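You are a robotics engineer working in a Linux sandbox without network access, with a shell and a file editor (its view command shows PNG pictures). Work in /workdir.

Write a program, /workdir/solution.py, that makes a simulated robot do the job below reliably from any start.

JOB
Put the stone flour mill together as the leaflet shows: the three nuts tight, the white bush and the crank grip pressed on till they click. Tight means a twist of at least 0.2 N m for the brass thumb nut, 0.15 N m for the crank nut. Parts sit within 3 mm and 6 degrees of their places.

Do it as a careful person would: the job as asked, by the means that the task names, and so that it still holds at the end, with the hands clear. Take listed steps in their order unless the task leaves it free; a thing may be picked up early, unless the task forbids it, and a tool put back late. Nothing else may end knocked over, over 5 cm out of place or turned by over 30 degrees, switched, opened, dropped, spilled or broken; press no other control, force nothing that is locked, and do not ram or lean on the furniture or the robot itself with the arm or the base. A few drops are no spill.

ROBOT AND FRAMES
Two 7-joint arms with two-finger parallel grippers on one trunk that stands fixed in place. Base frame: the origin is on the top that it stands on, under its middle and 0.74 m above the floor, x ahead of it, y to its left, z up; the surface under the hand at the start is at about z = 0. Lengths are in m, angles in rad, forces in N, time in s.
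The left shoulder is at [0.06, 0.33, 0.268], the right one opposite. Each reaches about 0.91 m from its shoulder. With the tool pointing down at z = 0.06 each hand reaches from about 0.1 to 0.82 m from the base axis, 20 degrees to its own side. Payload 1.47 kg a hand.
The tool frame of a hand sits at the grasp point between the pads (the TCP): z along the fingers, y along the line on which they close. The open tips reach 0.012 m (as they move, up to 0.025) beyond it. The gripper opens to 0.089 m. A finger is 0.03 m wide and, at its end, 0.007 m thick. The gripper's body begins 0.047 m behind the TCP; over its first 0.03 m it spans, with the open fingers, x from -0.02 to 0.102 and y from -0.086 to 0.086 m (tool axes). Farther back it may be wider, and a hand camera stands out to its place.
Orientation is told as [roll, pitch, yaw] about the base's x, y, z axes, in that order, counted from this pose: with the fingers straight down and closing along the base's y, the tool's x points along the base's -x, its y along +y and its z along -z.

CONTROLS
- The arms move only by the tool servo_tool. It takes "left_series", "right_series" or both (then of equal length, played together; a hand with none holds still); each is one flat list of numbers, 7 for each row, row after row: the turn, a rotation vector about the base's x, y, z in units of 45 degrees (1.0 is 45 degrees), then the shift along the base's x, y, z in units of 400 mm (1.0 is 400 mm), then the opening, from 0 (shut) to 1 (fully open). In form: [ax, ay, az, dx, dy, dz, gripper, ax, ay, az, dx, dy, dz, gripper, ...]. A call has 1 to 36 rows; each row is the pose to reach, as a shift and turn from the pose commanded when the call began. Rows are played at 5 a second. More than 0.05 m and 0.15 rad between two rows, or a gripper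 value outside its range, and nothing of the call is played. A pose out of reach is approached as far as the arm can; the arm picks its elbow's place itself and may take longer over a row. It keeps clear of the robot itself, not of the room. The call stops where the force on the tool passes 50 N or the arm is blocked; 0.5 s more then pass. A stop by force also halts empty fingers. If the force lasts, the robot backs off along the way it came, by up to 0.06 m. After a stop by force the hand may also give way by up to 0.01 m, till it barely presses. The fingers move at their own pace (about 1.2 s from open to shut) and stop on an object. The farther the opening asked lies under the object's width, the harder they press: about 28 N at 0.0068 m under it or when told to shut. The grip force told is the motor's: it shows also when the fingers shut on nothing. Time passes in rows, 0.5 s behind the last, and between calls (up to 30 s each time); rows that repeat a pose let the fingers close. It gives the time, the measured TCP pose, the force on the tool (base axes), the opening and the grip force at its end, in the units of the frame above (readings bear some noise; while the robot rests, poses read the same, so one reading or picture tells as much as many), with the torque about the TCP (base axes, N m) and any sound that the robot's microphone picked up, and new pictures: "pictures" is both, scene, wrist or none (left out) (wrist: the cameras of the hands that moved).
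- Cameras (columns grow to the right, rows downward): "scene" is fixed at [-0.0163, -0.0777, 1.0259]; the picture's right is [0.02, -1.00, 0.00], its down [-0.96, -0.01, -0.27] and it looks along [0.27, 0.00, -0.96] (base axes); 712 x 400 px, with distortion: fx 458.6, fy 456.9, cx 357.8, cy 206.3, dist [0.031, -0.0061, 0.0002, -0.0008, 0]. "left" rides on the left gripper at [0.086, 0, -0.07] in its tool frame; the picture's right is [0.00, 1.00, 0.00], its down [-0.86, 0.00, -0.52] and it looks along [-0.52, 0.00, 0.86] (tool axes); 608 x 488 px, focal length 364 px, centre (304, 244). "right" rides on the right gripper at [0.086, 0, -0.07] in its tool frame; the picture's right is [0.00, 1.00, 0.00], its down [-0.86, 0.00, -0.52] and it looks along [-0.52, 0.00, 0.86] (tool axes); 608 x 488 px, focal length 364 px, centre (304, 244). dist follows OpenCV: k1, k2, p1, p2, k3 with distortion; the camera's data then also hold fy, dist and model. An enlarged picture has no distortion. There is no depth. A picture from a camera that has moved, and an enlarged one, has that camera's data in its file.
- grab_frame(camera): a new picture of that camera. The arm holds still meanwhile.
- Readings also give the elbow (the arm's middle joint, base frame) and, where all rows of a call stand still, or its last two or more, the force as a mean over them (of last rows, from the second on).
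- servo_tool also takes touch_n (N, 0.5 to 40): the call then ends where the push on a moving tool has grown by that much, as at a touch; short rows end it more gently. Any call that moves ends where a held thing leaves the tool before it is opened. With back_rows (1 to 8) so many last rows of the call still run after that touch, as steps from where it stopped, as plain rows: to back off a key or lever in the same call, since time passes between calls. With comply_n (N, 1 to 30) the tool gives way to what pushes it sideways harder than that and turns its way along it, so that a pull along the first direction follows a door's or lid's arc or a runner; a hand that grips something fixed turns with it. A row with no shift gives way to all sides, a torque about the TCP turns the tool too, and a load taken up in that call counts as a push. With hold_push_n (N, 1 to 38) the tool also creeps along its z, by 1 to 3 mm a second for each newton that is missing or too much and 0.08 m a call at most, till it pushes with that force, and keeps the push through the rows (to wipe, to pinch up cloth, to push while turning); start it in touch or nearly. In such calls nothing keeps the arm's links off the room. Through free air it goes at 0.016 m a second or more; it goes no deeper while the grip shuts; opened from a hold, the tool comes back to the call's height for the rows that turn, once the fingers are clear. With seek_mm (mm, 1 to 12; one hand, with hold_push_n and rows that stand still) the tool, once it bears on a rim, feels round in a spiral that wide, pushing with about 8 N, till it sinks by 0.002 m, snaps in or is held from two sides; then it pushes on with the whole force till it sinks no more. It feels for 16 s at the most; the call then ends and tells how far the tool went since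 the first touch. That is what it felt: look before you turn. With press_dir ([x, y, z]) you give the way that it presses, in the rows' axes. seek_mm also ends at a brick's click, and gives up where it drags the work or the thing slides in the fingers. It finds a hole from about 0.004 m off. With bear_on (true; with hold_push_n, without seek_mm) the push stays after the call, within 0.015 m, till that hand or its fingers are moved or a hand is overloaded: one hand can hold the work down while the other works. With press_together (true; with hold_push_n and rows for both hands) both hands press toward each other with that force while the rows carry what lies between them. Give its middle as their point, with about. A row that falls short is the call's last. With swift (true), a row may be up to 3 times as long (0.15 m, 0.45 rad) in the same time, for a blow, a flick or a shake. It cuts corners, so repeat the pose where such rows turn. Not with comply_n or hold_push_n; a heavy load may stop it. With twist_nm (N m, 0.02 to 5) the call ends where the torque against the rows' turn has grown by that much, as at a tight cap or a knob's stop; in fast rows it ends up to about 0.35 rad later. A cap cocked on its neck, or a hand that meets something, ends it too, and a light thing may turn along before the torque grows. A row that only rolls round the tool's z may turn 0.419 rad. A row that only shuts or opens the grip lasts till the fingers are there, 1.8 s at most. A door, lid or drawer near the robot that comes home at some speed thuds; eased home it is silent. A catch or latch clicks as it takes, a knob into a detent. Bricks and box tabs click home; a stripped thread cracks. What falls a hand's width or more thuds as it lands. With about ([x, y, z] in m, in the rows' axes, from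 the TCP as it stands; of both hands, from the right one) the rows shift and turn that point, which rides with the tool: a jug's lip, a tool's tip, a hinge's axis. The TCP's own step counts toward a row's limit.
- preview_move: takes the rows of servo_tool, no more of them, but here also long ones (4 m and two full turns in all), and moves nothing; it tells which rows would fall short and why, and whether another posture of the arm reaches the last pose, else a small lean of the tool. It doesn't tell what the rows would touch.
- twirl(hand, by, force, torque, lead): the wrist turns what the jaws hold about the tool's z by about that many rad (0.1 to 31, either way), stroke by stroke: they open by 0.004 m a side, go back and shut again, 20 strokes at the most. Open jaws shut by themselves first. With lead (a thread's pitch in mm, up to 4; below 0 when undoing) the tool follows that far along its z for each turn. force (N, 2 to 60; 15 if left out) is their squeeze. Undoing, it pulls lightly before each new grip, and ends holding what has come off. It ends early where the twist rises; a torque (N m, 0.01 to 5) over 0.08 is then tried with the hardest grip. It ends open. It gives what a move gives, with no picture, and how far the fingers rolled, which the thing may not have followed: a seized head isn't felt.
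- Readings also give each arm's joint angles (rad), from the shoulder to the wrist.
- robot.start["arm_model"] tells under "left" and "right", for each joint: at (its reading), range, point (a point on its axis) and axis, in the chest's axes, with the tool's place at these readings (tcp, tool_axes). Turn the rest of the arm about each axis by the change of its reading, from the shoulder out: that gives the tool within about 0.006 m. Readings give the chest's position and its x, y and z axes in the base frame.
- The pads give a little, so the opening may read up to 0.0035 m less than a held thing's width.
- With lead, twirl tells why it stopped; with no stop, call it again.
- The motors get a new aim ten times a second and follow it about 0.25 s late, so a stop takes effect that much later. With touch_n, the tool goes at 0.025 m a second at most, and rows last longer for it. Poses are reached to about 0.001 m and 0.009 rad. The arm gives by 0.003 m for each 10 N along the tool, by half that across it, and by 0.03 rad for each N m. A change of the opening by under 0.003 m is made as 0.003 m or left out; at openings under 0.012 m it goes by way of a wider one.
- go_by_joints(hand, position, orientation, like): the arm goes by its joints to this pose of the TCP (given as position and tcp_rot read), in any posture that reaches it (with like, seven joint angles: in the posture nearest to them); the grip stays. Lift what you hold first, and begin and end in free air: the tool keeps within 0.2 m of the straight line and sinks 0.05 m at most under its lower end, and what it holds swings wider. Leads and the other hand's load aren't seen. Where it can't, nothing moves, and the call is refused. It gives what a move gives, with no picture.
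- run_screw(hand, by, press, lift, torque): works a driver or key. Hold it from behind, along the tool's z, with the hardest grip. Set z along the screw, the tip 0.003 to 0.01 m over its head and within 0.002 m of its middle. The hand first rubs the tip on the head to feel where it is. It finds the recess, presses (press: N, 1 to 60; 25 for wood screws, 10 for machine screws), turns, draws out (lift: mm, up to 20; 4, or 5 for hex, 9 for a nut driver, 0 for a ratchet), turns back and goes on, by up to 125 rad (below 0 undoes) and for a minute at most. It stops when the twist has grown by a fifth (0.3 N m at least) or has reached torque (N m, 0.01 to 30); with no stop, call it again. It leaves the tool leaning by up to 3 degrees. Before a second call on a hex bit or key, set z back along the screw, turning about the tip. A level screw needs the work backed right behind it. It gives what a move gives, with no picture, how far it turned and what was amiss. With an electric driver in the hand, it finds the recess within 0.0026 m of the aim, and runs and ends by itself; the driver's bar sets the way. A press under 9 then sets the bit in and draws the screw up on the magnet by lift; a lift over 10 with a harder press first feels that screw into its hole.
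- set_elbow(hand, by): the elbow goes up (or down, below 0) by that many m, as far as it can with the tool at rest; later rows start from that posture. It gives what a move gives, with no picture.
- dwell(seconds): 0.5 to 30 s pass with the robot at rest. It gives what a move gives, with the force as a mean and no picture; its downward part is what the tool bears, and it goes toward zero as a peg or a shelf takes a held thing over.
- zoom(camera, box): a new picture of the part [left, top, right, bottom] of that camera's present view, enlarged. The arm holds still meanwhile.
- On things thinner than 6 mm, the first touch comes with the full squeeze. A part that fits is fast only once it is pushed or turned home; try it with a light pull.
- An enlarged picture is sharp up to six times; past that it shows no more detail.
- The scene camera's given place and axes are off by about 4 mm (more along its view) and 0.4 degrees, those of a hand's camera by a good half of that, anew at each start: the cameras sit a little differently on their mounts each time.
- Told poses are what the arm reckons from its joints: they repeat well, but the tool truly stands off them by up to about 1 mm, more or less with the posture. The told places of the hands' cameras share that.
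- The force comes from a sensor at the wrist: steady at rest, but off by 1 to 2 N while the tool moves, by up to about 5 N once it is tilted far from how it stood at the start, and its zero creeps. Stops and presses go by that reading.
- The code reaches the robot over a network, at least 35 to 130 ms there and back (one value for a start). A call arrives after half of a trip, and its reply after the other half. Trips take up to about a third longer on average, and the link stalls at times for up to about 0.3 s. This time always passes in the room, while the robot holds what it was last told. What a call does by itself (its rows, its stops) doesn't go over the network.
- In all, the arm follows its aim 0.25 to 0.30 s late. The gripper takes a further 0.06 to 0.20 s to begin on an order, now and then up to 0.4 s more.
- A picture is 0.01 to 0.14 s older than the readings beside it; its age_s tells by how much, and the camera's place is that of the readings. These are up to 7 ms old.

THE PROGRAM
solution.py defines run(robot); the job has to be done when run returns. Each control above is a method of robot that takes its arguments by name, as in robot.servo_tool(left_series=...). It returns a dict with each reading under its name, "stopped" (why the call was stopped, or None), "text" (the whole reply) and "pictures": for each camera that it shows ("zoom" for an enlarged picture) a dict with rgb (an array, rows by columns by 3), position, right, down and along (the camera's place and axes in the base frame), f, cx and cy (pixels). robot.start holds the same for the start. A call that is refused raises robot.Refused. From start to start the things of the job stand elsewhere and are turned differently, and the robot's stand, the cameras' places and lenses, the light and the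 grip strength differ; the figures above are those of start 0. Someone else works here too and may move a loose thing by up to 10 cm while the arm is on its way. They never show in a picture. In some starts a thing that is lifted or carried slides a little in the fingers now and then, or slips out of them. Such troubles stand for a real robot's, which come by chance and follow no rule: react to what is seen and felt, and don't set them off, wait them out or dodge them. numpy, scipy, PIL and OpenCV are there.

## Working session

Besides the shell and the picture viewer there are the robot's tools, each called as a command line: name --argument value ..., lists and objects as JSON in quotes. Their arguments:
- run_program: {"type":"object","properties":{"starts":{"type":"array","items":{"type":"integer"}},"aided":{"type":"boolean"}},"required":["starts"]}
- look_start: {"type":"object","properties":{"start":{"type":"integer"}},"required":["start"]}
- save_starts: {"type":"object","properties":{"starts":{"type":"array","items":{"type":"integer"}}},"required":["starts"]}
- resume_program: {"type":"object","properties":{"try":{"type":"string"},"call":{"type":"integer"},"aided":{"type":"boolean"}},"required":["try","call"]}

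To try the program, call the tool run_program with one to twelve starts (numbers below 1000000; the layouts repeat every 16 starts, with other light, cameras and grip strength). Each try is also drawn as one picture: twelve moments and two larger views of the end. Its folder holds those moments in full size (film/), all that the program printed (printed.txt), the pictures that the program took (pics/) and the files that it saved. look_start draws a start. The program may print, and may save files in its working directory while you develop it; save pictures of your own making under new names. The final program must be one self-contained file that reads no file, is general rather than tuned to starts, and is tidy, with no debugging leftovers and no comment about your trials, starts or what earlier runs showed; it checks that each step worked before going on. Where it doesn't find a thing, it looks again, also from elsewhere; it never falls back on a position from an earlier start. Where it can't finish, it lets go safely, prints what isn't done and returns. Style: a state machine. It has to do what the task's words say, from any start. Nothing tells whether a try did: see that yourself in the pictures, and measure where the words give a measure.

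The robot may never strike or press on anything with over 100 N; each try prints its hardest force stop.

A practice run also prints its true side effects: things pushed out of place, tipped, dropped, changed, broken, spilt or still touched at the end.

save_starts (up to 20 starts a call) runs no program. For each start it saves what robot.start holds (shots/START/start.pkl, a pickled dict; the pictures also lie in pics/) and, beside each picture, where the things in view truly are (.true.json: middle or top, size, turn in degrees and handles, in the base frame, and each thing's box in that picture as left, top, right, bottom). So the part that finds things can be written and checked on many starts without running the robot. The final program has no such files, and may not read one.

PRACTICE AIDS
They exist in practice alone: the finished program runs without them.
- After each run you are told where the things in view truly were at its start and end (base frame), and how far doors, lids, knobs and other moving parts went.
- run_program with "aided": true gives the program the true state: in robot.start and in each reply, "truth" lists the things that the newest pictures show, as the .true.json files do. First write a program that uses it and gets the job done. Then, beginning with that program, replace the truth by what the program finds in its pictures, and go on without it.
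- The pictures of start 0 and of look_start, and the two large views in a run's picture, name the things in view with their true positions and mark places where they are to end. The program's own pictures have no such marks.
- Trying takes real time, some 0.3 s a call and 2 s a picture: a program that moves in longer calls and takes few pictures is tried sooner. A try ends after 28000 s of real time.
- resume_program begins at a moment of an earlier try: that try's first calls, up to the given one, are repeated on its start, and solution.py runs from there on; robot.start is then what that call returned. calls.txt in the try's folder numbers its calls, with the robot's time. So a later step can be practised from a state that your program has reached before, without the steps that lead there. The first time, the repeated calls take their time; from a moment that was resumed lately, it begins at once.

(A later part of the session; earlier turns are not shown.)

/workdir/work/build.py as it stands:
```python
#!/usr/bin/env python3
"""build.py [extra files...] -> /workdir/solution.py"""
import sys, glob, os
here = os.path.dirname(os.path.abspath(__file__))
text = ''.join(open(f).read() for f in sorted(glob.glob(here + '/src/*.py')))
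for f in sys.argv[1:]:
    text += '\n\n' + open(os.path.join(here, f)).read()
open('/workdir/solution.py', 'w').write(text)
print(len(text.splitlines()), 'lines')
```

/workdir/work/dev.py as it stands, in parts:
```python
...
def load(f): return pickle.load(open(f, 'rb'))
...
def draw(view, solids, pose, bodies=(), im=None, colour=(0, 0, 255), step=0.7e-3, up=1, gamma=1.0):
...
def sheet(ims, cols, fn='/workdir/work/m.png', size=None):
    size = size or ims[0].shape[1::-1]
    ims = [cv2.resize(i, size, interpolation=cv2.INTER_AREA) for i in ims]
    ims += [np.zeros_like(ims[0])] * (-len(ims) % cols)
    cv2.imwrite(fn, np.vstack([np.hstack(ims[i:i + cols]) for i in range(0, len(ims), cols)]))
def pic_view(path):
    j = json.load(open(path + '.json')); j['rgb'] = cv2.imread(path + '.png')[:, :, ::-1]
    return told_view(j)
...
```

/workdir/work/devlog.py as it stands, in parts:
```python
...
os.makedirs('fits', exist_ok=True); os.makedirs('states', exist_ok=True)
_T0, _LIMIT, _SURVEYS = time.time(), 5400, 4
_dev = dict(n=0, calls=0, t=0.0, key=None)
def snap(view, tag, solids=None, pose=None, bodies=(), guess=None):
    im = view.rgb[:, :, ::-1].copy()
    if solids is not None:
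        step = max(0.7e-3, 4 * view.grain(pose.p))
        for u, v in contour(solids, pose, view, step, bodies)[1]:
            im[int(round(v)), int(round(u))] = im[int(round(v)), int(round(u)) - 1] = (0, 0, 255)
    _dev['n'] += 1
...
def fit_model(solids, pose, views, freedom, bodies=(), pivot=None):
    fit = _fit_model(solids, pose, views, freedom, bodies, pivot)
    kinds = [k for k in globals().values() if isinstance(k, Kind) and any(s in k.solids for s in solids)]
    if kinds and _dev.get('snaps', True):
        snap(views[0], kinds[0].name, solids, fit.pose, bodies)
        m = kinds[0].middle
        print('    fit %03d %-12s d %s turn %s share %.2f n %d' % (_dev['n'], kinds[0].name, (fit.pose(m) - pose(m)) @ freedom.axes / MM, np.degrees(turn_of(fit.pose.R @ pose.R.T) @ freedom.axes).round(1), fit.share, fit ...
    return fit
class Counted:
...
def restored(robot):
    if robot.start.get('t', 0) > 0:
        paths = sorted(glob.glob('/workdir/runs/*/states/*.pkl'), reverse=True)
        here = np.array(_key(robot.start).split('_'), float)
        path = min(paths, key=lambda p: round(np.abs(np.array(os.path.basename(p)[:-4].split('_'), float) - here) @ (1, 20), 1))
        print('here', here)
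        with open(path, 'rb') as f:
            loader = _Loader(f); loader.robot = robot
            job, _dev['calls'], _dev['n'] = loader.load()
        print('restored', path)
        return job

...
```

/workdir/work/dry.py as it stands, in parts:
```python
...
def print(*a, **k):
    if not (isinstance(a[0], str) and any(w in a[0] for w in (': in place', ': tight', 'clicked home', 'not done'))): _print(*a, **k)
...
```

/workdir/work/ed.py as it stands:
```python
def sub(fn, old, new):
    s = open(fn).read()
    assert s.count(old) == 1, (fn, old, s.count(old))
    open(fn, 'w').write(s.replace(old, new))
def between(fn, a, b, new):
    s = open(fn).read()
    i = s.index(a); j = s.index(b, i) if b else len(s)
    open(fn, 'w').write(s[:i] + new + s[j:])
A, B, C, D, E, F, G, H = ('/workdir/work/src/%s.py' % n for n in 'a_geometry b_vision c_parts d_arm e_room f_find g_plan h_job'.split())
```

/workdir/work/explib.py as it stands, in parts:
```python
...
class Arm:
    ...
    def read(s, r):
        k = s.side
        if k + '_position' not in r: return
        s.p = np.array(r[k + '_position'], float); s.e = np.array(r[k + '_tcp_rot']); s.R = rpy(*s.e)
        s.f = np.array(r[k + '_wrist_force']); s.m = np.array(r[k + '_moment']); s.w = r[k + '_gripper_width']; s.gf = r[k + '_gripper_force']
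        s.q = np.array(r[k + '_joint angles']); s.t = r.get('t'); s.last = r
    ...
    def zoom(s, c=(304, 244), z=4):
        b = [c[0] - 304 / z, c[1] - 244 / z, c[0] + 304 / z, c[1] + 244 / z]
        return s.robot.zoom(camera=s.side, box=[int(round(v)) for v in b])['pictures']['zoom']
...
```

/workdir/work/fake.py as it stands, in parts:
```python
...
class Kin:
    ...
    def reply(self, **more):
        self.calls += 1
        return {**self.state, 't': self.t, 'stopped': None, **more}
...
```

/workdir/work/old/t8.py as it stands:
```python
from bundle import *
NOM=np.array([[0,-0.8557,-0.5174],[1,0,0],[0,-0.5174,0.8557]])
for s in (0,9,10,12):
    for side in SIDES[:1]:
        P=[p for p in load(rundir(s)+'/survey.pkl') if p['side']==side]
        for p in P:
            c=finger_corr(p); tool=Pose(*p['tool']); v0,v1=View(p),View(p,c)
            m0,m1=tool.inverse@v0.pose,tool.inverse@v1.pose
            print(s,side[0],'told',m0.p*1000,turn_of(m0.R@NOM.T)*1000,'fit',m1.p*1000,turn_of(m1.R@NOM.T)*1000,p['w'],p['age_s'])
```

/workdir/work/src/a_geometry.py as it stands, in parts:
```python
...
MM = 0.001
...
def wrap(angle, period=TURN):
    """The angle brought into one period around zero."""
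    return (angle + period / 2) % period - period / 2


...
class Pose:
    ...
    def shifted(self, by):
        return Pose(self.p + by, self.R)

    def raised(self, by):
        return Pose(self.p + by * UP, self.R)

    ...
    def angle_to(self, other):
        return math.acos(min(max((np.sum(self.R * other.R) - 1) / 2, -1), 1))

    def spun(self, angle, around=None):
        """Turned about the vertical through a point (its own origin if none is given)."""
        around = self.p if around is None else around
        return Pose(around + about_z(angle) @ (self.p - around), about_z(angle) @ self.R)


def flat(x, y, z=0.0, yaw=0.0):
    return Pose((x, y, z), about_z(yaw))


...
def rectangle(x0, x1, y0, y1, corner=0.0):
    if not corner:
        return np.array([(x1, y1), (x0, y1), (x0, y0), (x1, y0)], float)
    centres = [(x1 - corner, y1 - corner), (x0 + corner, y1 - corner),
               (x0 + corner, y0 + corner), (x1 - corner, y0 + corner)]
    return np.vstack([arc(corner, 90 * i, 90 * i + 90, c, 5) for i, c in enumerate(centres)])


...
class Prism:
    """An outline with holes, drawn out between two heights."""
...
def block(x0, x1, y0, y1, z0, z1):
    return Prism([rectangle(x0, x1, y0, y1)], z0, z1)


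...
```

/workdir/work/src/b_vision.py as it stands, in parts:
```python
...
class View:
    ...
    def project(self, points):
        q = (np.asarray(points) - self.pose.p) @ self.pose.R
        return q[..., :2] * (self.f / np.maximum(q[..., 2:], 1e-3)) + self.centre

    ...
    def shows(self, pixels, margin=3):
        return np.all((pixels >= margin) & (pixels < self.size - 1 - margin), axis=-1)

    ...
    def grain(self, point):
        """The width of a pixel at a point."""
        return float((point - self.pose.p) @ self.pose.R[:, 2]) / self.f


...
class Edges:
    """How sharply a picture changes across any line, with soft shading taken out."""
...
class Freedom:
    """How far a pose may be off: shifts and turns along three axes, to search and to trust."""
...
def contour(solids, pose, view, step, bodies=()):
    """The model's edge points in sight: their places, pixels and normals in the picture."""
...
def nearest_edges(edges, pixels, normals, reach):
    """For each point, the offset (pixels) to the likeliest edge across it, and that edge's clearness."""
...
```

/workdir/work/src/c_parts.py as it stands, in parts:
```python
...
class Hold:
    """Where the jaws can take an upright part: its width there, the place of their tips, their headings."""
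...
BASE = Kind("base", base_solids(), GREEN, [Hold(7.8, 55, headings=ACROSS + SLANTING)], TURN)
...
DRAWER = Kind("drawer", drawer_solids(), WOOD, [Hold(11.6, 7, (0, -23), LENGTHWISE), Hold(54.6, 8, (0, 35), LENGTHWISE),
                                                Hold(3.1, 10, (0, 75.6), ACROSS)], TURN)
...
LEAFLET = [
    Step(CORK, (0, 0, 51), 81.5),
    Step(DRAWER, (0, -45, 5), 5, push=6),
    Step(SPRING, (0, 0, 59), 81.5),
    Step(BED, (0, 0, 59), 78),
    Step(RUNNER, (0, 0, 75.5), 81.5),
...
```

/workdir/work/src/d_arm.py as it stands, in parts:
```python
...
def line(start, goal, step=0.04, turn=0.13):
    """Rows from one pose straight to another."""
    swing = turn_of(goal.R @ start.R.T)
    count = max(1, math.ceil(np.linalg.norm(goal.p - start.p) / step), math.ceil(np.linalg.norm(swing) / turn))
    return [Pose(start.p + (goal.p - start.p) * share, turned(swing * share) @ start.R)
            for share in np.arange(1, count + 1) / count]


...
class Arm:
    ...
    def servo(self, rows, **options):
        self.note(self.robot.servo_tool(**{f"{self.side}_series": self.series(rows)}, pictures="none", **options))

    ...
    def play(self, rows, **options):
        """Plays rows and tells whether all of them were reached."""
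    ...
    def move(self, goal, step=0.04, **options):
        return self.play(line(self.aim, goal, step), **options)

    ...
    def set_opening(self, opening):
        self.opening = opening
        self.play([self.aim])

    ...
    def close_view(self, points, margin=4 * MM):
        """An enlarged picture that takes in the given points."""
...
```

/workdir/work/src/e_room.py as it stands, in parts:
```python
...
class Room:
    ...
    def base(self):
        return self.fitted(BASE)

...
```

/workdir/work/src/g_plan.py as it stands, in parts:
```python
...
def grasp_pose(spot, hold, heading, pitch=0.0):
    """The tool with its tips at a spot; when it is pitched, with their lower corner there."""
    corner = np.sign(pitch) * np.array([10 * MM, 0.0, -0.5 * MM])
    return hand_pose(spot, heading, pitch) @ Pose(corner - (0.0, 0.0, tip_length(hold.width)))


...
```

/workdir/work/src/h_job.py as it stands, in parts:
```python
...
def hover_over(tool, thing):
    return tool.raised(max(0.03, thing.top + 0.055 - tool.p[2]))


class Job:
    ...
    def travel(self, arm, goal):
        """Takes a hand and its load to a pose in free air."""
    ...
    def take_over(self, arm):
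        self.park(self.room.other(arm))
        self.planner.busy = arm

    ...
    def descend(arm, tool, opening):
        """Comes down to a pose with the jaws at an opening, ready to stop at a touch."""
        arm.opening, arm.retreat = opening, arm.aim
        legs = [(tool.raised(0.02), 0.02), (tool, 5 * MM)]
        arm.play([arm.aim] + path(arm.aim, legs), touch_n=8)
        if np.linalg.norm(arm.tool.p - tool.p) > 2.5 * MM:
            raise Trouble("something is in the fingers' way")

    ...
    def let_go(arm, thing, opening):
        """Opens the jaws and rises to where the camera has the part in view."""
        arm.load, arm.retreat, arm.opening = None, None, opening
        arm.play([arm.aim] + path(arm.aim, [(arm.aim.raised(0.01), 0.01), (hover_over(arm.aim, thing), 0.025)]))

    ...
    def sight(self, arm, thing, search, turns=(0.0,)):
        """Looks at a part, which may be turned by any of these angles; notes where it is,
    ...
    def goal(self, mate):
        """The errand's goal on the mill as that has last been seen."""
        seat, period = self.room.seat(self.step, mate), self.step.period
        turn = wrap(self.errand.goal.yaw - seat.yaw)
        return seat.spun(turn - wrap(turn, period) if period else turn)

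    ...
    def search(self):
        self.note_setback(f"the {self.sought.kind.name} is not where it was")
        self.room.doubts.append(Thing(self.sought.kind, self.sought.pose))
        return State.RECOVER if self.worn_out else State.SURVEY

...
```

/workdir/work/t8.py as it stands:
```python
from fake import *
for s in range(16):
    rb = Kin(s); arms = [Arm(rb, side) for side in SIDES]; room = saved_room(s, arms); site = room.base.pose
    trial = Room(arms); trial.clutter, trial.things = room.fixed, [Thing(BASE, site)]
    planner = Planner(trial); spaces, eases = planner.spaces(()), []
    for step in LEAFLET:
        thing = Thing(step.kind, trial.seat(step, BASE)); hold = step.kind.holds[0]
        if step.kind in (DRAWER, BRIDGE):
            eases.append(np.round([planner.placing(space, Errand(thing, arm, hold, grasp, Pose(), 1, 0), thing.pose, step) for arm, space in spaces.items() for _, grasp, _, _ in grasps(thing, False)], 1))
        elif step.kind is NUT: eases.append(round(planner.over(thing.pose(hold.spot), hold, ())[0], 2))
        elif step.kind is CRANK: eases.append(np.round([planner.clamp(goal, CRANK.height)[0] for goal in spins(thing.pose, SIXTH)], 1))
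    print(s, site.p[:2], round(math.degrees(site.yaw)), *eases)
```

View /workdir/work/m.png

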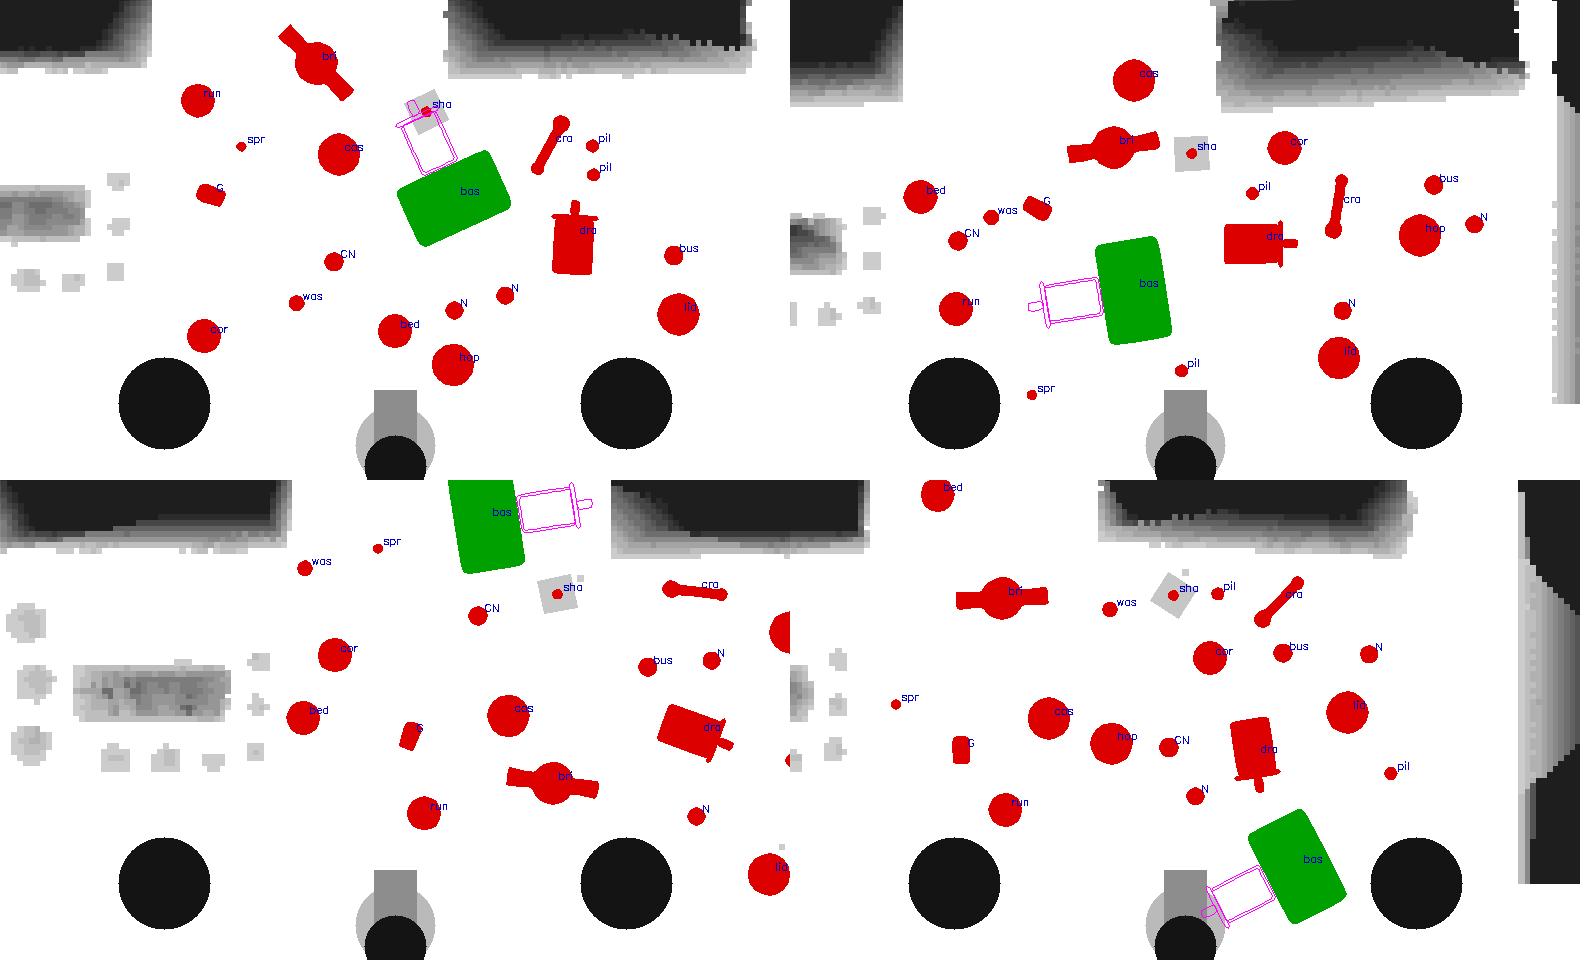

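```bash
cd /workdir/work; python3 t8.py; grep -h -i "stopped in row\|jaws closed" ../runs/028_start3[57]/printed.txt ../runs/028_start43/printed.txt | cut -c1-250 | head; ls ../runs/028_start38/pics | head -5; python3 -c "
import json,glob
print(json.load(open(sorted(glob.glob('/workdir/runs/028_start38/pics/*zoom*.json'))[0])))"
```

```text
0 [0.313 0.021] 6 [1.2 0.1 0.9 1.2] [1.2 1.2 0.9 1.2] 1.17 1.17 [1.2 1.2 1.2 0.9 1.2 1.2]
1 [0.359 0.025] -87 [0.8 1.2 0.8 1.2] [0.7 1.2 1.2 0.7] 1.17 1.17 [1.2 1.1 1.2 1.2 1.1 1.1]
2 [0.324 0.064] -20 [ 1.2  0.8 -0.2  1.2] [0.2 1.2 1.2 1.2] 1.17 1.17 [1.1 1.2 1.2 1.1 1.1 1.2]
3 [ 0.353 -0.084] 114 [-1.5 -1.5 -1.5 -0.3] [ 1.2 -0.3  1.2  1.2] 1.17 1.17 [1.2 1.1 1.2 1.2 1.1 1.2]
4 [0.351 0.034] -91 [0.1 1.2 0.1 1.2] [0.8 1.2 1.2 0.6] 1.17 1.17 [1.2 1.1 1.1 1.2 1.2 1.1]
5 [0.221 0.074] -171 [-1.8 -1.8 -0.5 -0.5] [1.2 1.2 1.2 1.2] 1.15 1.17 [1.1 1.2 1.2 1.2 1.2 1.1]
6 [ 0.58 -0.13] 9 [-3.  -3.  -0.6 -0.6] [-0.  -0.  -0.3  1.2] -0.16 1.17 [-0.5 -0.8  1.1  1.1  1.1 -0.8]
7 [ 0.351 -0.072] -97 [0.5 1.2 0.5 1.1] [0.7 1.2 1.2 0.7] 1.17 1.17 [1.2 1.1 1.2 1.2 1.1 1.1]
8 [0.366 0.173] -89 [0.1 0.1 0.8 0.8] [1.2 1.2 1.2 0.4] 1.17 1.17 [1.2 1.1 1.1 1.1 1.1 0.4]
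9 [0.284 0.124] -85 [0.6 0.6 1.1 1.1] [0.7 1.2 1.2 0.4] 1.17 1.13 [1.2 1.2 1.2 1.2 1.1 1.1]
10 [0.339 0.039] 153 [ 1.1  1.1  1.1 -0.4] [ 1.2 -0.1  1.2  1.2] 1.17 1.17 [1.1 1.1 1.2 1.1 1.2 1.2]
11 [ 0.085 -0.16 ] -153 [-3.8 -3.8 -3.8 -0.2] [-0.3 -0.3 -0.3 -0.3] -0.93 0.65 [-0.3 -0.3 -0.3 -0.3 -0.3 -0.3]
12 [ 0.324 -0.069] -96 [-0.9  1.2 -0.9  1.1] [0.7 1.2 1.2 0.6] 1.17 1.17 [1.2 1.2 1.2 1.2 1.1 1.1]
13 [0.297 0.096] -87 [1.1 1.1 1.1 1.1] [0.7 1.2 1.2 0.4] 1.17 1.16 [1.2 1.1 1.2 1.2 1.1 1.1]
14 [ 0.349 -0.089] -96 [1.1 1.2 1.  1.1] [0.7 1.2 1.2 0.8] 1.17 1.17 [1.2 1.2 1.2 1.2 1.1 1.1]
15 [ 0.198 -0.002] 178 [ 0.3  0.3  1.  -0.2] [1.2 1.2 1.2 1.2] 1.17 1.17 [-0.2  1.2  1.2  1.2  1.2  1.2]
    !! call 42 servo_tool {'stopped in row 3 (right hand)': 'the held thing left the tool; the commanded pose is now the measured one'}
    !! call 86 servo_tool {'stopped in row 3 (left hand)': 'the held thing left the tool; the commanded pose is now the measured one'}
    !! call 130 servo_tool {'stopped in row 3 (right hand)': 'the held thing left the tool; the commanded pose is now the measured one'}
    !! call 41 servo_tool {'stopped in row 3 (right hand)': 'the held thing left the tool; the commanded pose is now the measured one'}
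    !! call 86 servo_tool {'stopped in row 1 (left hand)': 'the held thing left the tool; the commanded pose is now the measured one'}
    !! call 129 servo_tool {'stopped in row 3 (right hand)': 'the held thing left the tool; the commanded pose is now the measured one'}
    !! call 173 servo_tool {'stopped in row 3 (left hand)': 'the held thing left the tool; the commanded pose is now the measured one'}
    !! call 134 servo_tool {'stopped in row 3 (right hand)': 'the held thing left the tool; the commanded pose is now the measured one'}
    !! call 178 servo_tool {'stopped in row 3 (left hand)': 'the held thing left the tool; the commanded pose is now the measured one'}
000_left.json
000_left.png
000_right.json
000_right.png
000_scene.json
{'position': [0.6652, -0.1179, 0.2429], 'right': [0.1542, -0.988, -0.0009], 'down': [-0.8442, -0.1322, 0.5196], 'along': [-0.5135, -0.0794, -0.8544], 'f': 471.3, 'cx': 316.3, 'cy': 284.2, 'age_s': 0.055}
```

```bash
cd /workdir/work; mkdir -p old/src6; cp src/* old/src6/; python3 - <<'E'
from ed import *
sub('devlog.py', "_T0, _LIMIT, _SURVEYS = time.time(), 5400, 4\n", """_T0, _LIMIT, _SURVEYS = time.time(), 5400, 4
import builtins
_log = open('log.txt', 'a')
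def print(*a, **k):
    builtins.print(*a, file=_log, flush=True)
    if isinstance(a[0], str) and a[0].startswith(('not done', 'DEV')) and not _dev.get('told'):
        _dev['told'] = True; builtins.print(*a)
""")
E
cat > x_base.py <<'E'
def run(robot):
    robot = Counted(robot)
    job = restored(robot); room = job.room; base = room.base; arm = job.arms[1]
    job.step = LEAFLET[0]; job.take_over(arm)
    def M(): return np.array(arm.reply[arm.side + '_moment'])
    def take(hold, heading):
        arm.set_opening(hold.opening)
        tool = base.pose @ grasp_pose(hold.spot, hold, heading)
        job.travel(arm, hover_over(tool, base)); job.sight(arm, base, 12 * MM)
        job.descend(arm, base.pose @ grasp_pose(hold.spot, hold, heading), hold.opening)
        arm.set_opening(0.0); arm.play([arm.aim] * 2)
        print('took', arm.width / MM, arm.reply[arm.side + '_gripper_force'], arm.force)
        return arm.aim
    def look(tag, p0, t0):
        guess = arm.tool @ t0.inverse @ p0
        view = arm.close_view(base.corners, 20 * MM)
        fit = fit_model(BASE.solids, guess, [view], Freedom((12 * MM, 12 * MM, 0), (5 * MM, 5 * MM, 0, 0, 0, 0.1), [(0, 0, t) for t in np.radians(np.arange(-24, 25, 3))]))
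        print(tag, 'tool moved', (arm.tool.p - t0.p) / MM, '%.1f' % math.degrees(wrap(arm.tool.yaw - t0.yaw)), 'base moved', (fit.pose.p - p0.p) / MM, '%.1f' % math.degrees(wrap(fit.pose.yaw - p0.yaw)), 'F', arm.force, 'M', M(), 'w %.1f' % (arm.width / MM), arm.reply['stopped'])
        base.pose = fit.pose
    def step(tag, goal, n):
        p0, t0 = base.pose, arm.tool
        arm.servo(line(arm.aim, goal, np.linalg.norm(goal.p - arm.aim.p) / n + 1e-6, goal.angle_to(arm.aim) / n + 1e-3))
        arm.aim = arm.tool if arm.reply['stopped'] else goal
        look(tag, p0, t0)
    spindle = Hold(7.8, 55)
    a = take(spindle, 0.0)
    for i in range(1, 14):
        arm.servo([a.raised(i * MM)]); arm.aim = arm.tool if arm.reply['stopped'] else a.raised(i * MM)
        print('lift', i, 'z %.1f' % ((arm.tool.p[2] - a.p[2]) / MM), 'F', arm.force, arm.reply['stopped'])
    arm.move(a, 2 * MM, touch_n=20)
    job.let_go(arm, base, spindle.opening); job.sight(arm, base, 12 * MM)
    a = take(spindle, 0.0)
    step('spindle -x', arm.aim.shifted((-0.02, 0, 0)), 6)
    step('spindle -x', arm.aim.shifted((-0.02, 0, 0)), 6)
    step('spindle +y', arm.aim.shifted((0, 0.02, 0)), 6)
    step('spindle +y', arm.aim.shifted((0, 0.02, 0)), 6)
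    job.let_go(arm, base, spindle.opening); job.sight(arm, base, 12 * MM)
    boss = Hold(52.2, 47.8)
    a = take(boss, 0.0)
    step('boss -x', arm.aim.shifted((-0.02, 0, 0)), 6)
    step('boss +y', arm.aim.shifted((0, 0.02, 0)), 6)
    step('boss turn', arm.aim.spun(0.2), 6)
    step('boss turn', arm.aim.spun(-0.2), 6)
    job.let_go(arm, base, boss.opening); job.sight(arm, base, 12 * MM)
    stud = Hold(5.9, 70, (-54, 0))
    a = take(stud, 0.0)
    step('stud +y', arm.aim.shifted((0, 0.015, 0)), 6)
    step('stud +y', arm.aim.shifted((0, 0.015, 0)), 6)
    step('stud -y', arm.aim.shifted((0, -0.015, 0)), 6)
    step('stud -y', arm.aim.shifted((0, -0.015, 0)), 6)
    job.let_go(arm, base, stud.opening); job.sight(arm, base, 12 * MM)
E
python3 build.py devlog.py x_base.py
```

```text
2427 lines
```

resume_program --try "028_start38" --call 34

```text
start 38: the program ran to its end; ended at 147 s after 73 calls; force stops 0; side effects: none; picture: runs/029_start38/film.png
truly, at the start (base frame, m): mill base middle [0.58, -0.131, 0.06], turned 9.0 degrees; flour drawer middle [0.273, -0.432, 0.017], turned -20.0 degrees; cork pad middle [0.386, 0.087, 0.004], turned 108.0 degrees; bed stone middle [0.297, 0.131, 0.008], turned 11.0 degrees; stone spring middle [0.538, 0.025, 0.008], turned -172.0 degrees; runner stone middle [0.161, -0.041, 0.01], turned -32.0 degrees; stone casing middle [0.299, -0.161, 0.026], turned -31.0 degrees; mill pillar middle [0.234, -0.653, 0.027], turned 158.0 degrees; mill pillar middle [0.236, -0.567, 0.027], turned 80.0 degrees; mill bridge middle [0.203, -0.225, 0.004], turned 82.0 degrees; grain hopper middle [0.419, -0.565, 0.028], turned -5.0 degrees; hopper lid middle [0.073, -0.534, 0.007], turned 65.0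 degrees; drive shaft middle [0.473, -0.232, 0.062], turned -78.0 degrees; mill crank middle [0.477, -0.429, 0.013], turned -98.0 degrees; crank washer middle [0.511, 0.129, 0.003], turned 140.0 degrees; brass thumb nut middle [0.156, -0.43, 0.009], turned 168.0 degrees
truly, at the end (base frame, m): mill base middle [0.58, -0.131, 0.06], turned 9.0 degrees; flour drawer middle [0.273, -0.432, 0.017], turned -20.0 degrees; cork pad middle [0.386, 0.087, 0.004], turned 108.0 degrees; bed stone middle [0.297, 0.131, 0.008], turned 11.0 degrees; stone spring middle [0.538, 0.025, 0.008], turned -172.0 degrees; runner stone middle [0.161, -0.041, 0.01], turned -32.0 degrees; stone casing middle [0.299, -0.161, 0.026], turned -31.0 degrees; mill pillar middle [0.234, -0.653, 0.027], turned 158.0 degrees; mill pillar middle [0.236, -0.567, 0.027], turned 80.0 degrees; mill bridge middle [0.203, -0.225, 0.004], turned 82.0 degrees; hopper lid middle [0.073, -0.534, 0.007], turned 65.0 degrees; drive shaft middle [0.473, -0.232, 0.062], turned -78.0 degrees; mill crank middle [0.477, -0.429, 0.013], turned -98.0 degrees; crank washer middle [0.511, 0.129, 0.003], turned 140.0 degrees; brass thumb nut middle [0.156, -0.43, 0.009], turned 168.0 degrees; shaft bush middle [0.369, -0.361, 0.008], turned -101.0 degrees
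```

```bash
cd /workdir/runs; grep -v "    fit" 029_start38/log.txt | cut -c1-250
```

```text
here [52.5   8.78]
restored /workdir/runs/028_start43/states/52.60_8.782.pkl
took 0.0 22.9 [ 0.3  0.  -0.3]
lift 1 z 1.0 F [ 0.2 -0.1 -0.5] None
lift 2 z 1.9 F [ 0.  -0.2 -0.2] None
lift 3 z 3.0 F [ 0.2  0.1 -0.4] None
lift 4 z 3.8 F [ 0.1  0.  -0.3] None
lift 5 z 5.1 F [ 0.  -0.2 -0.6] None
lift 6 z 6.0 F [-0.1 -0.3 -0.4] None
lift 7 z 7.1 F [ 0.  -0.2 -0.3] None
lift 8 z 8.1 F [-0.1 -0.1 -0.3] None
lift 9 z 9.0 F [ 0.1 -0.1 -0.1] None
lift 10 z 10.2 F [ 0.3  0.  -0.1] None
lift 11 z 11.0 F [ 0.  -0.1 -0.4] None
lift 12 z 12.0 F [ 0.2  0.1 -0.3] None
lift 13 z 13.2 F [ 0.1  0.  -0.3] None
took 0.0 22.5 [ 0.3  0.1 -0.1]
spindle -x tool moved [-19.8  -0.1  -0.3] -0.0 base moved [-27.4  -11.56  -0.3 ] 15.0 F [ 0.2  0.  -0.3] M [0.   0.02 0.  ] w 0.0 None
spindle -x tool moved [-20.2   0.4   0. ] 0.0 base moved [-13.1   -7.6   -0.02] -2.8 F [ 0.5 -0.2 -0.3] M [0.04 0.07 0.01] w 0.0 None
spindle +y tool moved [ 0.5 19.8 -0.3] 0.0 base moved [-8.6   9.17 -0.28] 12.0 F [ 0.2 -0.2 -0.2] M [0.03 0.02 0.  ] w 0.0 None
spindle +y tool moved [-0.3 20.4  0.6] 0.0 base moved [-12.26  10.01   0.6 ] 12.1 F [ 0.1 -0.1 -0.2] M [0.02 0.01 0.  ] w 0.0 None
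took 0.0 22.6 [0.3 0.1 0.1]
boss -x tool moved [-19.9  -0.1  -0.3] 0.0 base moved [-31.31   0.46  -0.3 ] 6.0 F [ 0.1  0.  -0.4] M [ 0.    0.01 -0.02] w 0.0 None
boss +y tool moved [-0.2 20.2 -0.1] 0.0 base moved [ 8.27 10.81 -0.1 ] -3.0 F [ 0.1 -0.1 -0.2] M [ 0.02  0.01 -0.02] w 0.0 None
boss turn tool moved [-0.1 -0.5  0.8] 11.3 base moved [  3.67 -11.83   0.8 ] 26.0 F [ 0.2 -0.2 -0.3] M [ 0.03  0.03 -0.01] w 0.0 None
boss turn tool moved [-0.1  0.1 -0.4] -11.5 base moved [-15.47  -7.27  -0.39] -20.3 F [ 0.2  0.  -0.3] M [ 0.    0.02 -0.01] w 0.0 None
took 0.0 22.5 [ 0.3  0.1 -0.1]
stud +y tool moved [ 0.  15.1  0.8] 0.0 base moved [11.91  4.08  0.8 ] -12.0 F [ 0.1  0.1 -0.4] M [ 0.    0.01 -0.01] w 0.0 None
stud +y tool moved [ 0.1 14.6 -0.4] 0.0 base moved [-4.85  2.56 -0.4 ] 0.0 F [ 0.3  0.2 -0.4] M [ 0.    0.03 -0.01] w 0.0 None
stud -y tool moved [ -0.8 -14.6   0.2] 0.0 base moved [-10.37 -24.5    0.2 ] -20.9 F [ 0.2 -0.1 -0.2] M [ 0.03  0.02 -0.02] w 0.0 None
stud -y tool moved [  0.4 -14.9  -0.4] 0.0 base moved [-11.42 -25.3   -0.4 ] -3.0 F [ 0.2  0.3 -0.5] M [-0.02  0.04 -0.01] w 0.0 None
```

```bash
cd /workdir/work; python3 - <<'E'
from ed import *
sub('devlog.py', "glob.glob('/workdir/runs/*/states/*.pkl')", "glob.glob('/workdir/runs/*_%s/states/*.pkl' % os.getcwd().split('_')[-1])")
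E
python3 build.py devlog.py x_base.py
```

```text
2427 lines
```

resume_program --try "028_start38" --call 34

```text
start 38: the program ran to its end; ended at 148 s after 70 calls; force stops 0; side effects: none; picture: runs/030_start38/film.png
truly, at the start (base frame, m): mill base middle [0.58, -0.131, 0.06], turned 9.0 degrees; flour drawer middle [0.273, -0.432, 0.017], turned -20.0 degrees; cork pad middle [0.386, 0.087, 0.004], turned 108.0 degrees; bed stone middle [0.297, 0.131, 0.008], turned 11.0 degrees; stone spring middle [0.538, 0.025, 0.008], turned -172.0 degrees; runner stone middle [0.161, -0.041, 0.01], turned -32.0 degrees; stone casing middle [0.299, -0.161, 0.026], turned -31.0 degrees; mill pillar middle [0.234, -0.653, 0.027], turned 158.0 degrees; mill pillar middle [0.236, -0.567, 0.027], turned 80.0 degrees; mill bridge middle [0.203, -0.225, 0.004], turned 82.0 degrees; grain hopper middle [0.419, -0.565, 0.028], turned -5.0 degrees; hopper lid middle [0.073, -0.534, 0.007], turned 65.0 degrees; drive shaft middle [0.473, -0.232, 0.062], turned -78.0 degrees; mill crank middle [0.477, -0.429, 0.013], turned -98.0 degrees; crank washer middle [0.511, 0.129, 0.003], turned 140.0 degrees; brass thumb nut middle [0.156, -0.43, 0.009], turned 168.0 degrees
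truly, at the end (base frame, m): mill base middle [0.527, -0.085, 0.06], turned 25.0 degrees; flour drawer middle [0.273, -0.432, 0.017], turned -20.0 degrees; cork pad middle [0.386, 0.087, 0.004], turned 108.0 degrees; bed stone middle [0.297, 0.131, 0.008], turned 11.0 degrees; stone spring middle [0.538, 0.025, 0.008], turned -172.0 degrees; runner stone middle [0.161, -0.041, 0.01], turned -32.0 degrees; stone casing middle [0.299, -0.161, 0.026], turned -31.0 degrees; mill bridge middle [0.203, -0.225, 0.004], turned 82.0 degrees; drive shaft middle [0.473, -0.232, 0.062], turned -78.0 degrees; crank washer middle [0.511, 0.129, 0.003], turned 140.0 degrees; shaft bush middle [0.369, -0.361, 0.008], turned -101.0 degrees; crank nut middle [0.443, -0.118, 0.009], turned -116.0 degrees; crank grip middle [0.271, -0.022, 0.012], turned 161.0 degrees; shaft holder middle [0.473, -0.232, 0.016], turned -78.0 degrees; wheel spacer middle [0.378, 0.195, 0.005], turned -69.0 degrees; wheel spacer middle [0.313, 0.195, 0.005], turned -76.0 degrees
```

```bash
cd /workdir/runs; grep -v "    fit" 030_start38/log.txt | cut -c1-250
```

```text
here [52.5   8.78]
restored /workdir/runs/028_start38/states/52.40_8.779.pkl
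took 7.9 28.2 [ 0.9 -0.5  0.4]
lift 1 z 0.1 F [ 2.3  0.5 -2.7] None
lift 2 z 0.1 F [ 2.9  0.9 -4.8] None
lift 3 z 0.1 F [ 3.9  1.5 -6.7] None
lift 4 z 0.1 F [ 4.8  1.8 -8.5] None
lift 5 z 0.1 F [  6.    2.1 -10.4] None
    !! short right [-0.24 -0.35 -6.04] [ 0.58 -0.13  0.09] angle 0.00 [ 0.33  0.47  0.04  1.86 -0.02  0.82 -2.92]
lift 6 z -0.0 F [  6.3   2.3 -11.6] None
    !! short right [-1.44 -0.85 -6.64] [ 0.58 -0.13  0.09] angle 0.00 [ 0.33  0.47  0.04  1.86 -0.02  0.82 -2.92]
lift 7 z 0.4 F [  5.    1.6 -12.4] None
    !! short right [-1.94 -1.05 -7.44] [ 0.58 -0.13  0.09] angle 0.01 [ 0.33  0.46  0.04  1.86 -0.02  0.82 -2.92]
lift 8 z 0.6 F [  4.8   1.6 -13.8] None
    !! short right [-2.14 -0.85 -8.34] [ 0.58 -0.13  0.09] angle 0.01 [ 0.33  0.46  0.04  1.86 -0.02  0.82 -2.92]
lift 9 z 0.7 F [  4.3   0.9 -13.4] None
    !! short right [-2.74 -1.05 -8.94] [ 0.58 -0.13  0.09] angle 0.01 [ 0.33  0.46  0.04  1.86 -0.02  0.83 -2.92]
lift 10 z 1.1 F [  4.5   0.6 -13.5] None
    !! short right [-3.24 -1.35 -9.44] [ 0.58 -0.13  0.09] angle 0.01 [ 0.33  0.46  0.04  1.86 -0.02  0.83 -2.92]
lift 11 z 1.6 F [  3.    1.3 -14.4] None
    !! short right [-3.14 -1.45 -6.94] [ 0.58 -0.13  0.09] angle 0.01 [ 0.33  0.46  0.04  1.86 -0.02  0.84 -2.92]
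lift 12 z 5.1 F [ -2.2  -1.6 -16.2] None
    !! short right [-2.64 -1.25 -7.24] [ 0.58 -0.13  0.09] angle 0.01 [ 0.33  0.46  0.04  1.86 -0.02  0.84 -2.92]
lift 13 z 5.8 F [ -2.9  -1.8 -16.5] None
    !! short right [-2.44 -1.25  5.96] [ 0.58 -0.13  0.08] angle 0.01 [ 0.33  0.46  0.04  1.86 -0.03  0.84 -2.92]
took 7.9 27.5 [ 0.4  0.5 -0.1]
    !! short right [ 5.79 -2.39  0.49] [ 0.56 -0.13  0.08] angle 0.01 [ 0.3   0.41  0.08  1.96 -0.05  0.77 -2.88]
spindle -x tool moved [-14.   -2.4   0.6] 0.1 base moved [-12.77  -2.11   0.61] -0.2 F [12.6  0.2 -0.2] M [ 0.05 -0.2  -0.02] w 7.9 None
    !! short right [ 5.99 -2.39  0.59] [ 0.54 -0.13  0.08] angle 0.01 [ 0.3   0.36  0.08  2.04 -0.05  0.74 -2.87]
spindle -x tool moved [-19.8   0.    0.1] 0.1 base moved [-18.22   0.76   0.1 ] -0.3 F [12.4 -0.3 -0.2] M [ 0.   -0.19  0.  ] w 7.9 None
    !! short right [  4.69 -10.49   0.59] [ 0.54 -0.11  0.08] angle 0.02 [ 0.33  0.38  0.09  2.   -0.06  0.76 -2.83]
spindle +y tool moved [-1.3 11.9  0. ] -0.7 base moved [-2.01 10.24 -0.03] 2.5 F [  3.7 -13.3   2.7] M [-0.15 -0.02  0.  ] w 7.9 None
    !! short right [ 3.39 -8.59  0.19] [ 0.54 -0.09  0.08] angle 0.01 [ 0.39  0.4   0.06  1.97 -0.04  0.78 -2.8 ]
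spindle +y tool moved [-1.3 21.9 -0.4] 0.2 base moved [-1.06 22.14 -0.41] 9.1 F [  3.4 -10.1   0.1] M [-0.13  0.03 -0.01] w 7.9 None
    !! short right [2.22 1.24 5.67] [ 0.54 -0.1   0.07] angle 0.00 [ 0.34  0.42  0.11  1.95 -0.07  0.78 -2.98]
    !! short right [2.22 1.24 5.67] [ 0.54 -0.1   0.07] angle 0.00 [ 0.34  0.42  0.11  1.95 -0.07  0.78 -2.98]
took 7.9 28.0 [-1.4  0.   9.4]
    !! short right [10.02 -1.06  5.97] [ 0.52 -0.1   0.07] angle 0.03 [ 0.34  0.38  0.11  2.02 -0.08  0.73 -2.96]
boss -x tool moved [-12.2  -2.3   0.3] -0.4 base moved [-9.62 -1.37  0.26] -0.5 F [14.9  0.5  2.8] M [ 0.11 -0.25  0.  ] w 7.9 None
    !! short right [  9.82 -14.86   6.37] [ 0.52 -0.08  0.07] angle 0.03 [ 0.4   0.39  0.07  1.99 -0.08  0.76 -2.94]
boss +y tool moved [-0.2  6.2  0.4] -0.7 base moved [-0.53  4.42  0.45] 2.3 F [ 11.3 -16.4   9.3] M [-0.45 -0.24  0.12] w 7.9 None
    !! short right [ 8.82 -7.26  5.67] [ 0.52 -0.08  0.07] angle 0.02 [ 0.22  0.41  0.27  1.98 -0.17  0.76 -3.07]
boss turn tool moved [-1.   7.6 -0.7] 11.6 base moved [-0.54  9.77 -0.74] 5.5 F [ 8.6 -9.5  7.8] M [ 0.11  0.03 -0.05] w 7.9 None
    !! short right [ 8.62 -7.26  5.57] [ 0.52 -0.08  0.07] angle 0.01 [ 0.25  0.41  0.24  1.98 -0.16  0.77 -2.88]
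boss turn tool moved [-0.2  0.  -0.1] -11.1 base moved [ 0.1  -0.17 -0.1 ] 0.8 F [ 8.5 -9.2  7.8] M [0.08 0.06 0.02] w 7.9 None
took 6.0 28.5 [ 0.7 -2.6  0. ]
    !! short right [-2.66 -7.03 -1.15] [ 0.48 -0.1   0.09] angle 0.02 [-0.15  0.29  0.67  2.16 -0.27  0.79 -2.92]
stud +y tool moved [-3.   8.3 -0.6] -0.2 base moved [-3.19  4.47 -1.55] -3.3 F [ -6.4 -13.7   4.6] M [-0.03  0.47  0.02] w 6.0 None
    !! short right [-3.76 -5.23 -2.35] [ 0.48 -0.08  0.09] angle 0.02 [-0.12  0.32  0.67  2.13 -0.29  0.79 -2.87]
stud +y tool moved [-1.1 16.8 -1.2] 0.2 base moved [-0.39  7.98 -1.15] -8.4 F [ -8.6 -12.2   3.2] M [0.12 0.27 0.  ] w 6.0 None
    !! short right [-3.76  5.07 -2.45] [ 0.48 -0.1   0.09] angle 0.01 [-0.14  0.3   0.68  2.16 -0.28  0.76 -2.9 ]
stud -y tool moved [ 0.  -4.7 -0.1] 0.6 base moved [-0.57 -0.53  0.68] 3.7 F [-4.   7.2 -0.3] M [ 0.33  0.16 -0.01] w 6.0 None
    !! short right [-2.66  6.17 -1.95] [ 0.48 -0.11  0.09] angle 0.01 [-0.17  0.28  0.68  2.19 -0.27  0.75 -2.94]
stud -y tool moved [  1.1 -13.9   0.5] -0.0 base moved [-0.33 -8.17  0.63] 5.9 F [ 0.4  8.  -0.4] M [ 0.2   0.03 -0.01] w 6.0 None
```

```bash
cd /workdir/work; cat > t20.py <<'E'
from sv import *
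import re
from scipy.optimize import minimize
# zoom pictures of the drawer on the table, with the pose from a coarse search
def solids(p):
    out, inn, h, fl, ln, pw, ph, pt, kw, kl, k0, k1 = p
    return [Prism([rectangle(-out, out, 0, ln), rectangle(-inn, inn, 0.01, ln - (out - inn))], 0, h),
            block(-inn, inn, 0, ln - (out - inn), 0, fl), block(-pw, pw, -pt, 0, 0, ph), Prism([rectangle(-kw, kw, -kl, -pt, 2)], k0, k1)]
p0 = np.array([28.6, 25.1, 27.3, 3.2, 77.2, 33.6, 32.6, 5.8, 5.8, 27.7, 6, 25.3])
cases = []
for s in (32, 33, 34, 36, 39, 40, 41, 42):
    run = f'/workdir/runs/028_start{s}'
    text = open(run + '/printed.txt').read()
    m = re.search(r'thing drawer +\[ *(\S+) +(\S+) +(\S+) *\] yaw (\S+)', text)
    mid, yaw = np.array([float(m[1]), float(m[2]), 0]) * MM, math.radians(float(m[4]))
    pose = flat(0, 0, 0, yaw); pose = pose.shifted(mid - pose(DRAWER.middle) * (1, 1, 0))
    n = 0
    for f in sorted(glob.glob(run + '/pics/*zoom.json')):
        v = pic_view(f[:-5]); px = v.project(pose(DRAWER.middle))
        if not v.shows(px, 40) or np.linalg.norm(v.pose.p - pose(DRAWER.middle)) > 0.25: continue
        fit = fit_model(solids(p0), pose, [v], Freedom((6 * MM, 6 * MM, 0), (5 * MM, 5 * MM, 0, 0, 0, 0.1), [(0, 0, t) for t in np.radians((-2, 0, 2))]))
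        fit = fit_model(solids(p0), fit.pose, [v], Freedom((0, 0, 0), (5 * MM, 5 * MM, 2 * MM, 0.005, 0.005, 0.1)))
        print(s, f[-14:], '%.2f' % fit.share, fit.count, fit.pose.p[2] / MM)
        if fit.share > 0.45: cases.append((v, fit.pose)); n += 1
        if n == 1: break
def score(p):
    sol = solids(p); tot = 0
    for (v, pose), e in zip(cases, maps):
        pts, px, nn = contour(sol, pose, v, 0.8 * MM)
        off, cl = nearest_edges(e, px, nn, 0.6 * MM / v.grain(pose.p))
        tot += np.mean(cl * np.exp(-(off * v.grain(pose.p) / (0.3 * MM)) ** 2))
    return tot / len(cases)
maps = [Edges(v.rgb, 0.9) for v, _ in cases]
p = p0.copy()
for it in range(3):
    for i in range(len(p)):
        ds = np.arange(-1.0, 1.1, 0.25); sc = [score(p + d * np.eye(len(p))[i]) for d in ds]; p[i] += ds[np.argmax(sc)]
    cases = [(v, fit_model(solids(p), pose, [v], Freedom((0, 0, 0), (5 * MM, 5 * MM, 1 * MM, 0.005, 0.005, 0.1))).pose) for v, pose in cases]
    print(p, score(p))
sheet([draw(v, solids(p), pose) for v, pose in cases[:6]], 3)
E
time python3 t20.py
```

```text
32 /129_zoom.json 0.59 622 0.6150627862173581
33 /085_zoom.json 0.62 512 0.04216201542079148
34 /065_zoom.json 0.89 475 1.092497925366226
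36 /069_zoom.json 0.80 667 -0.5987047259296101
39 /112_zoom.json 0.89 526 -0.3844864892927381
40 /067_zoom.json 0.59 640 -0.8992301025564885
41 /086_zoom.json 0.50 520 0.06775471147292544
42 /087_zoom.json 0.74 469 0.9220640334243573
[28.6  25.1  27.3   3.2  77.2  33.6  32.6   5.8   6.05 27.2   6.   25.3 ] 0.5814855773760421
[28.6  25.1  27.3   3.2  77.2  33.6  32.6   5.8   6.05 27.2   6.   25.3 ] 0.5827913354562003
[28.6  25.1  27.3   3.2  77.2  33.6  32.6   5.8   6.05 27.2   6.   25.3 ] 0.58309100441923
real	0m17.692s
user	0m17.670s
sys	0m0.108s
```

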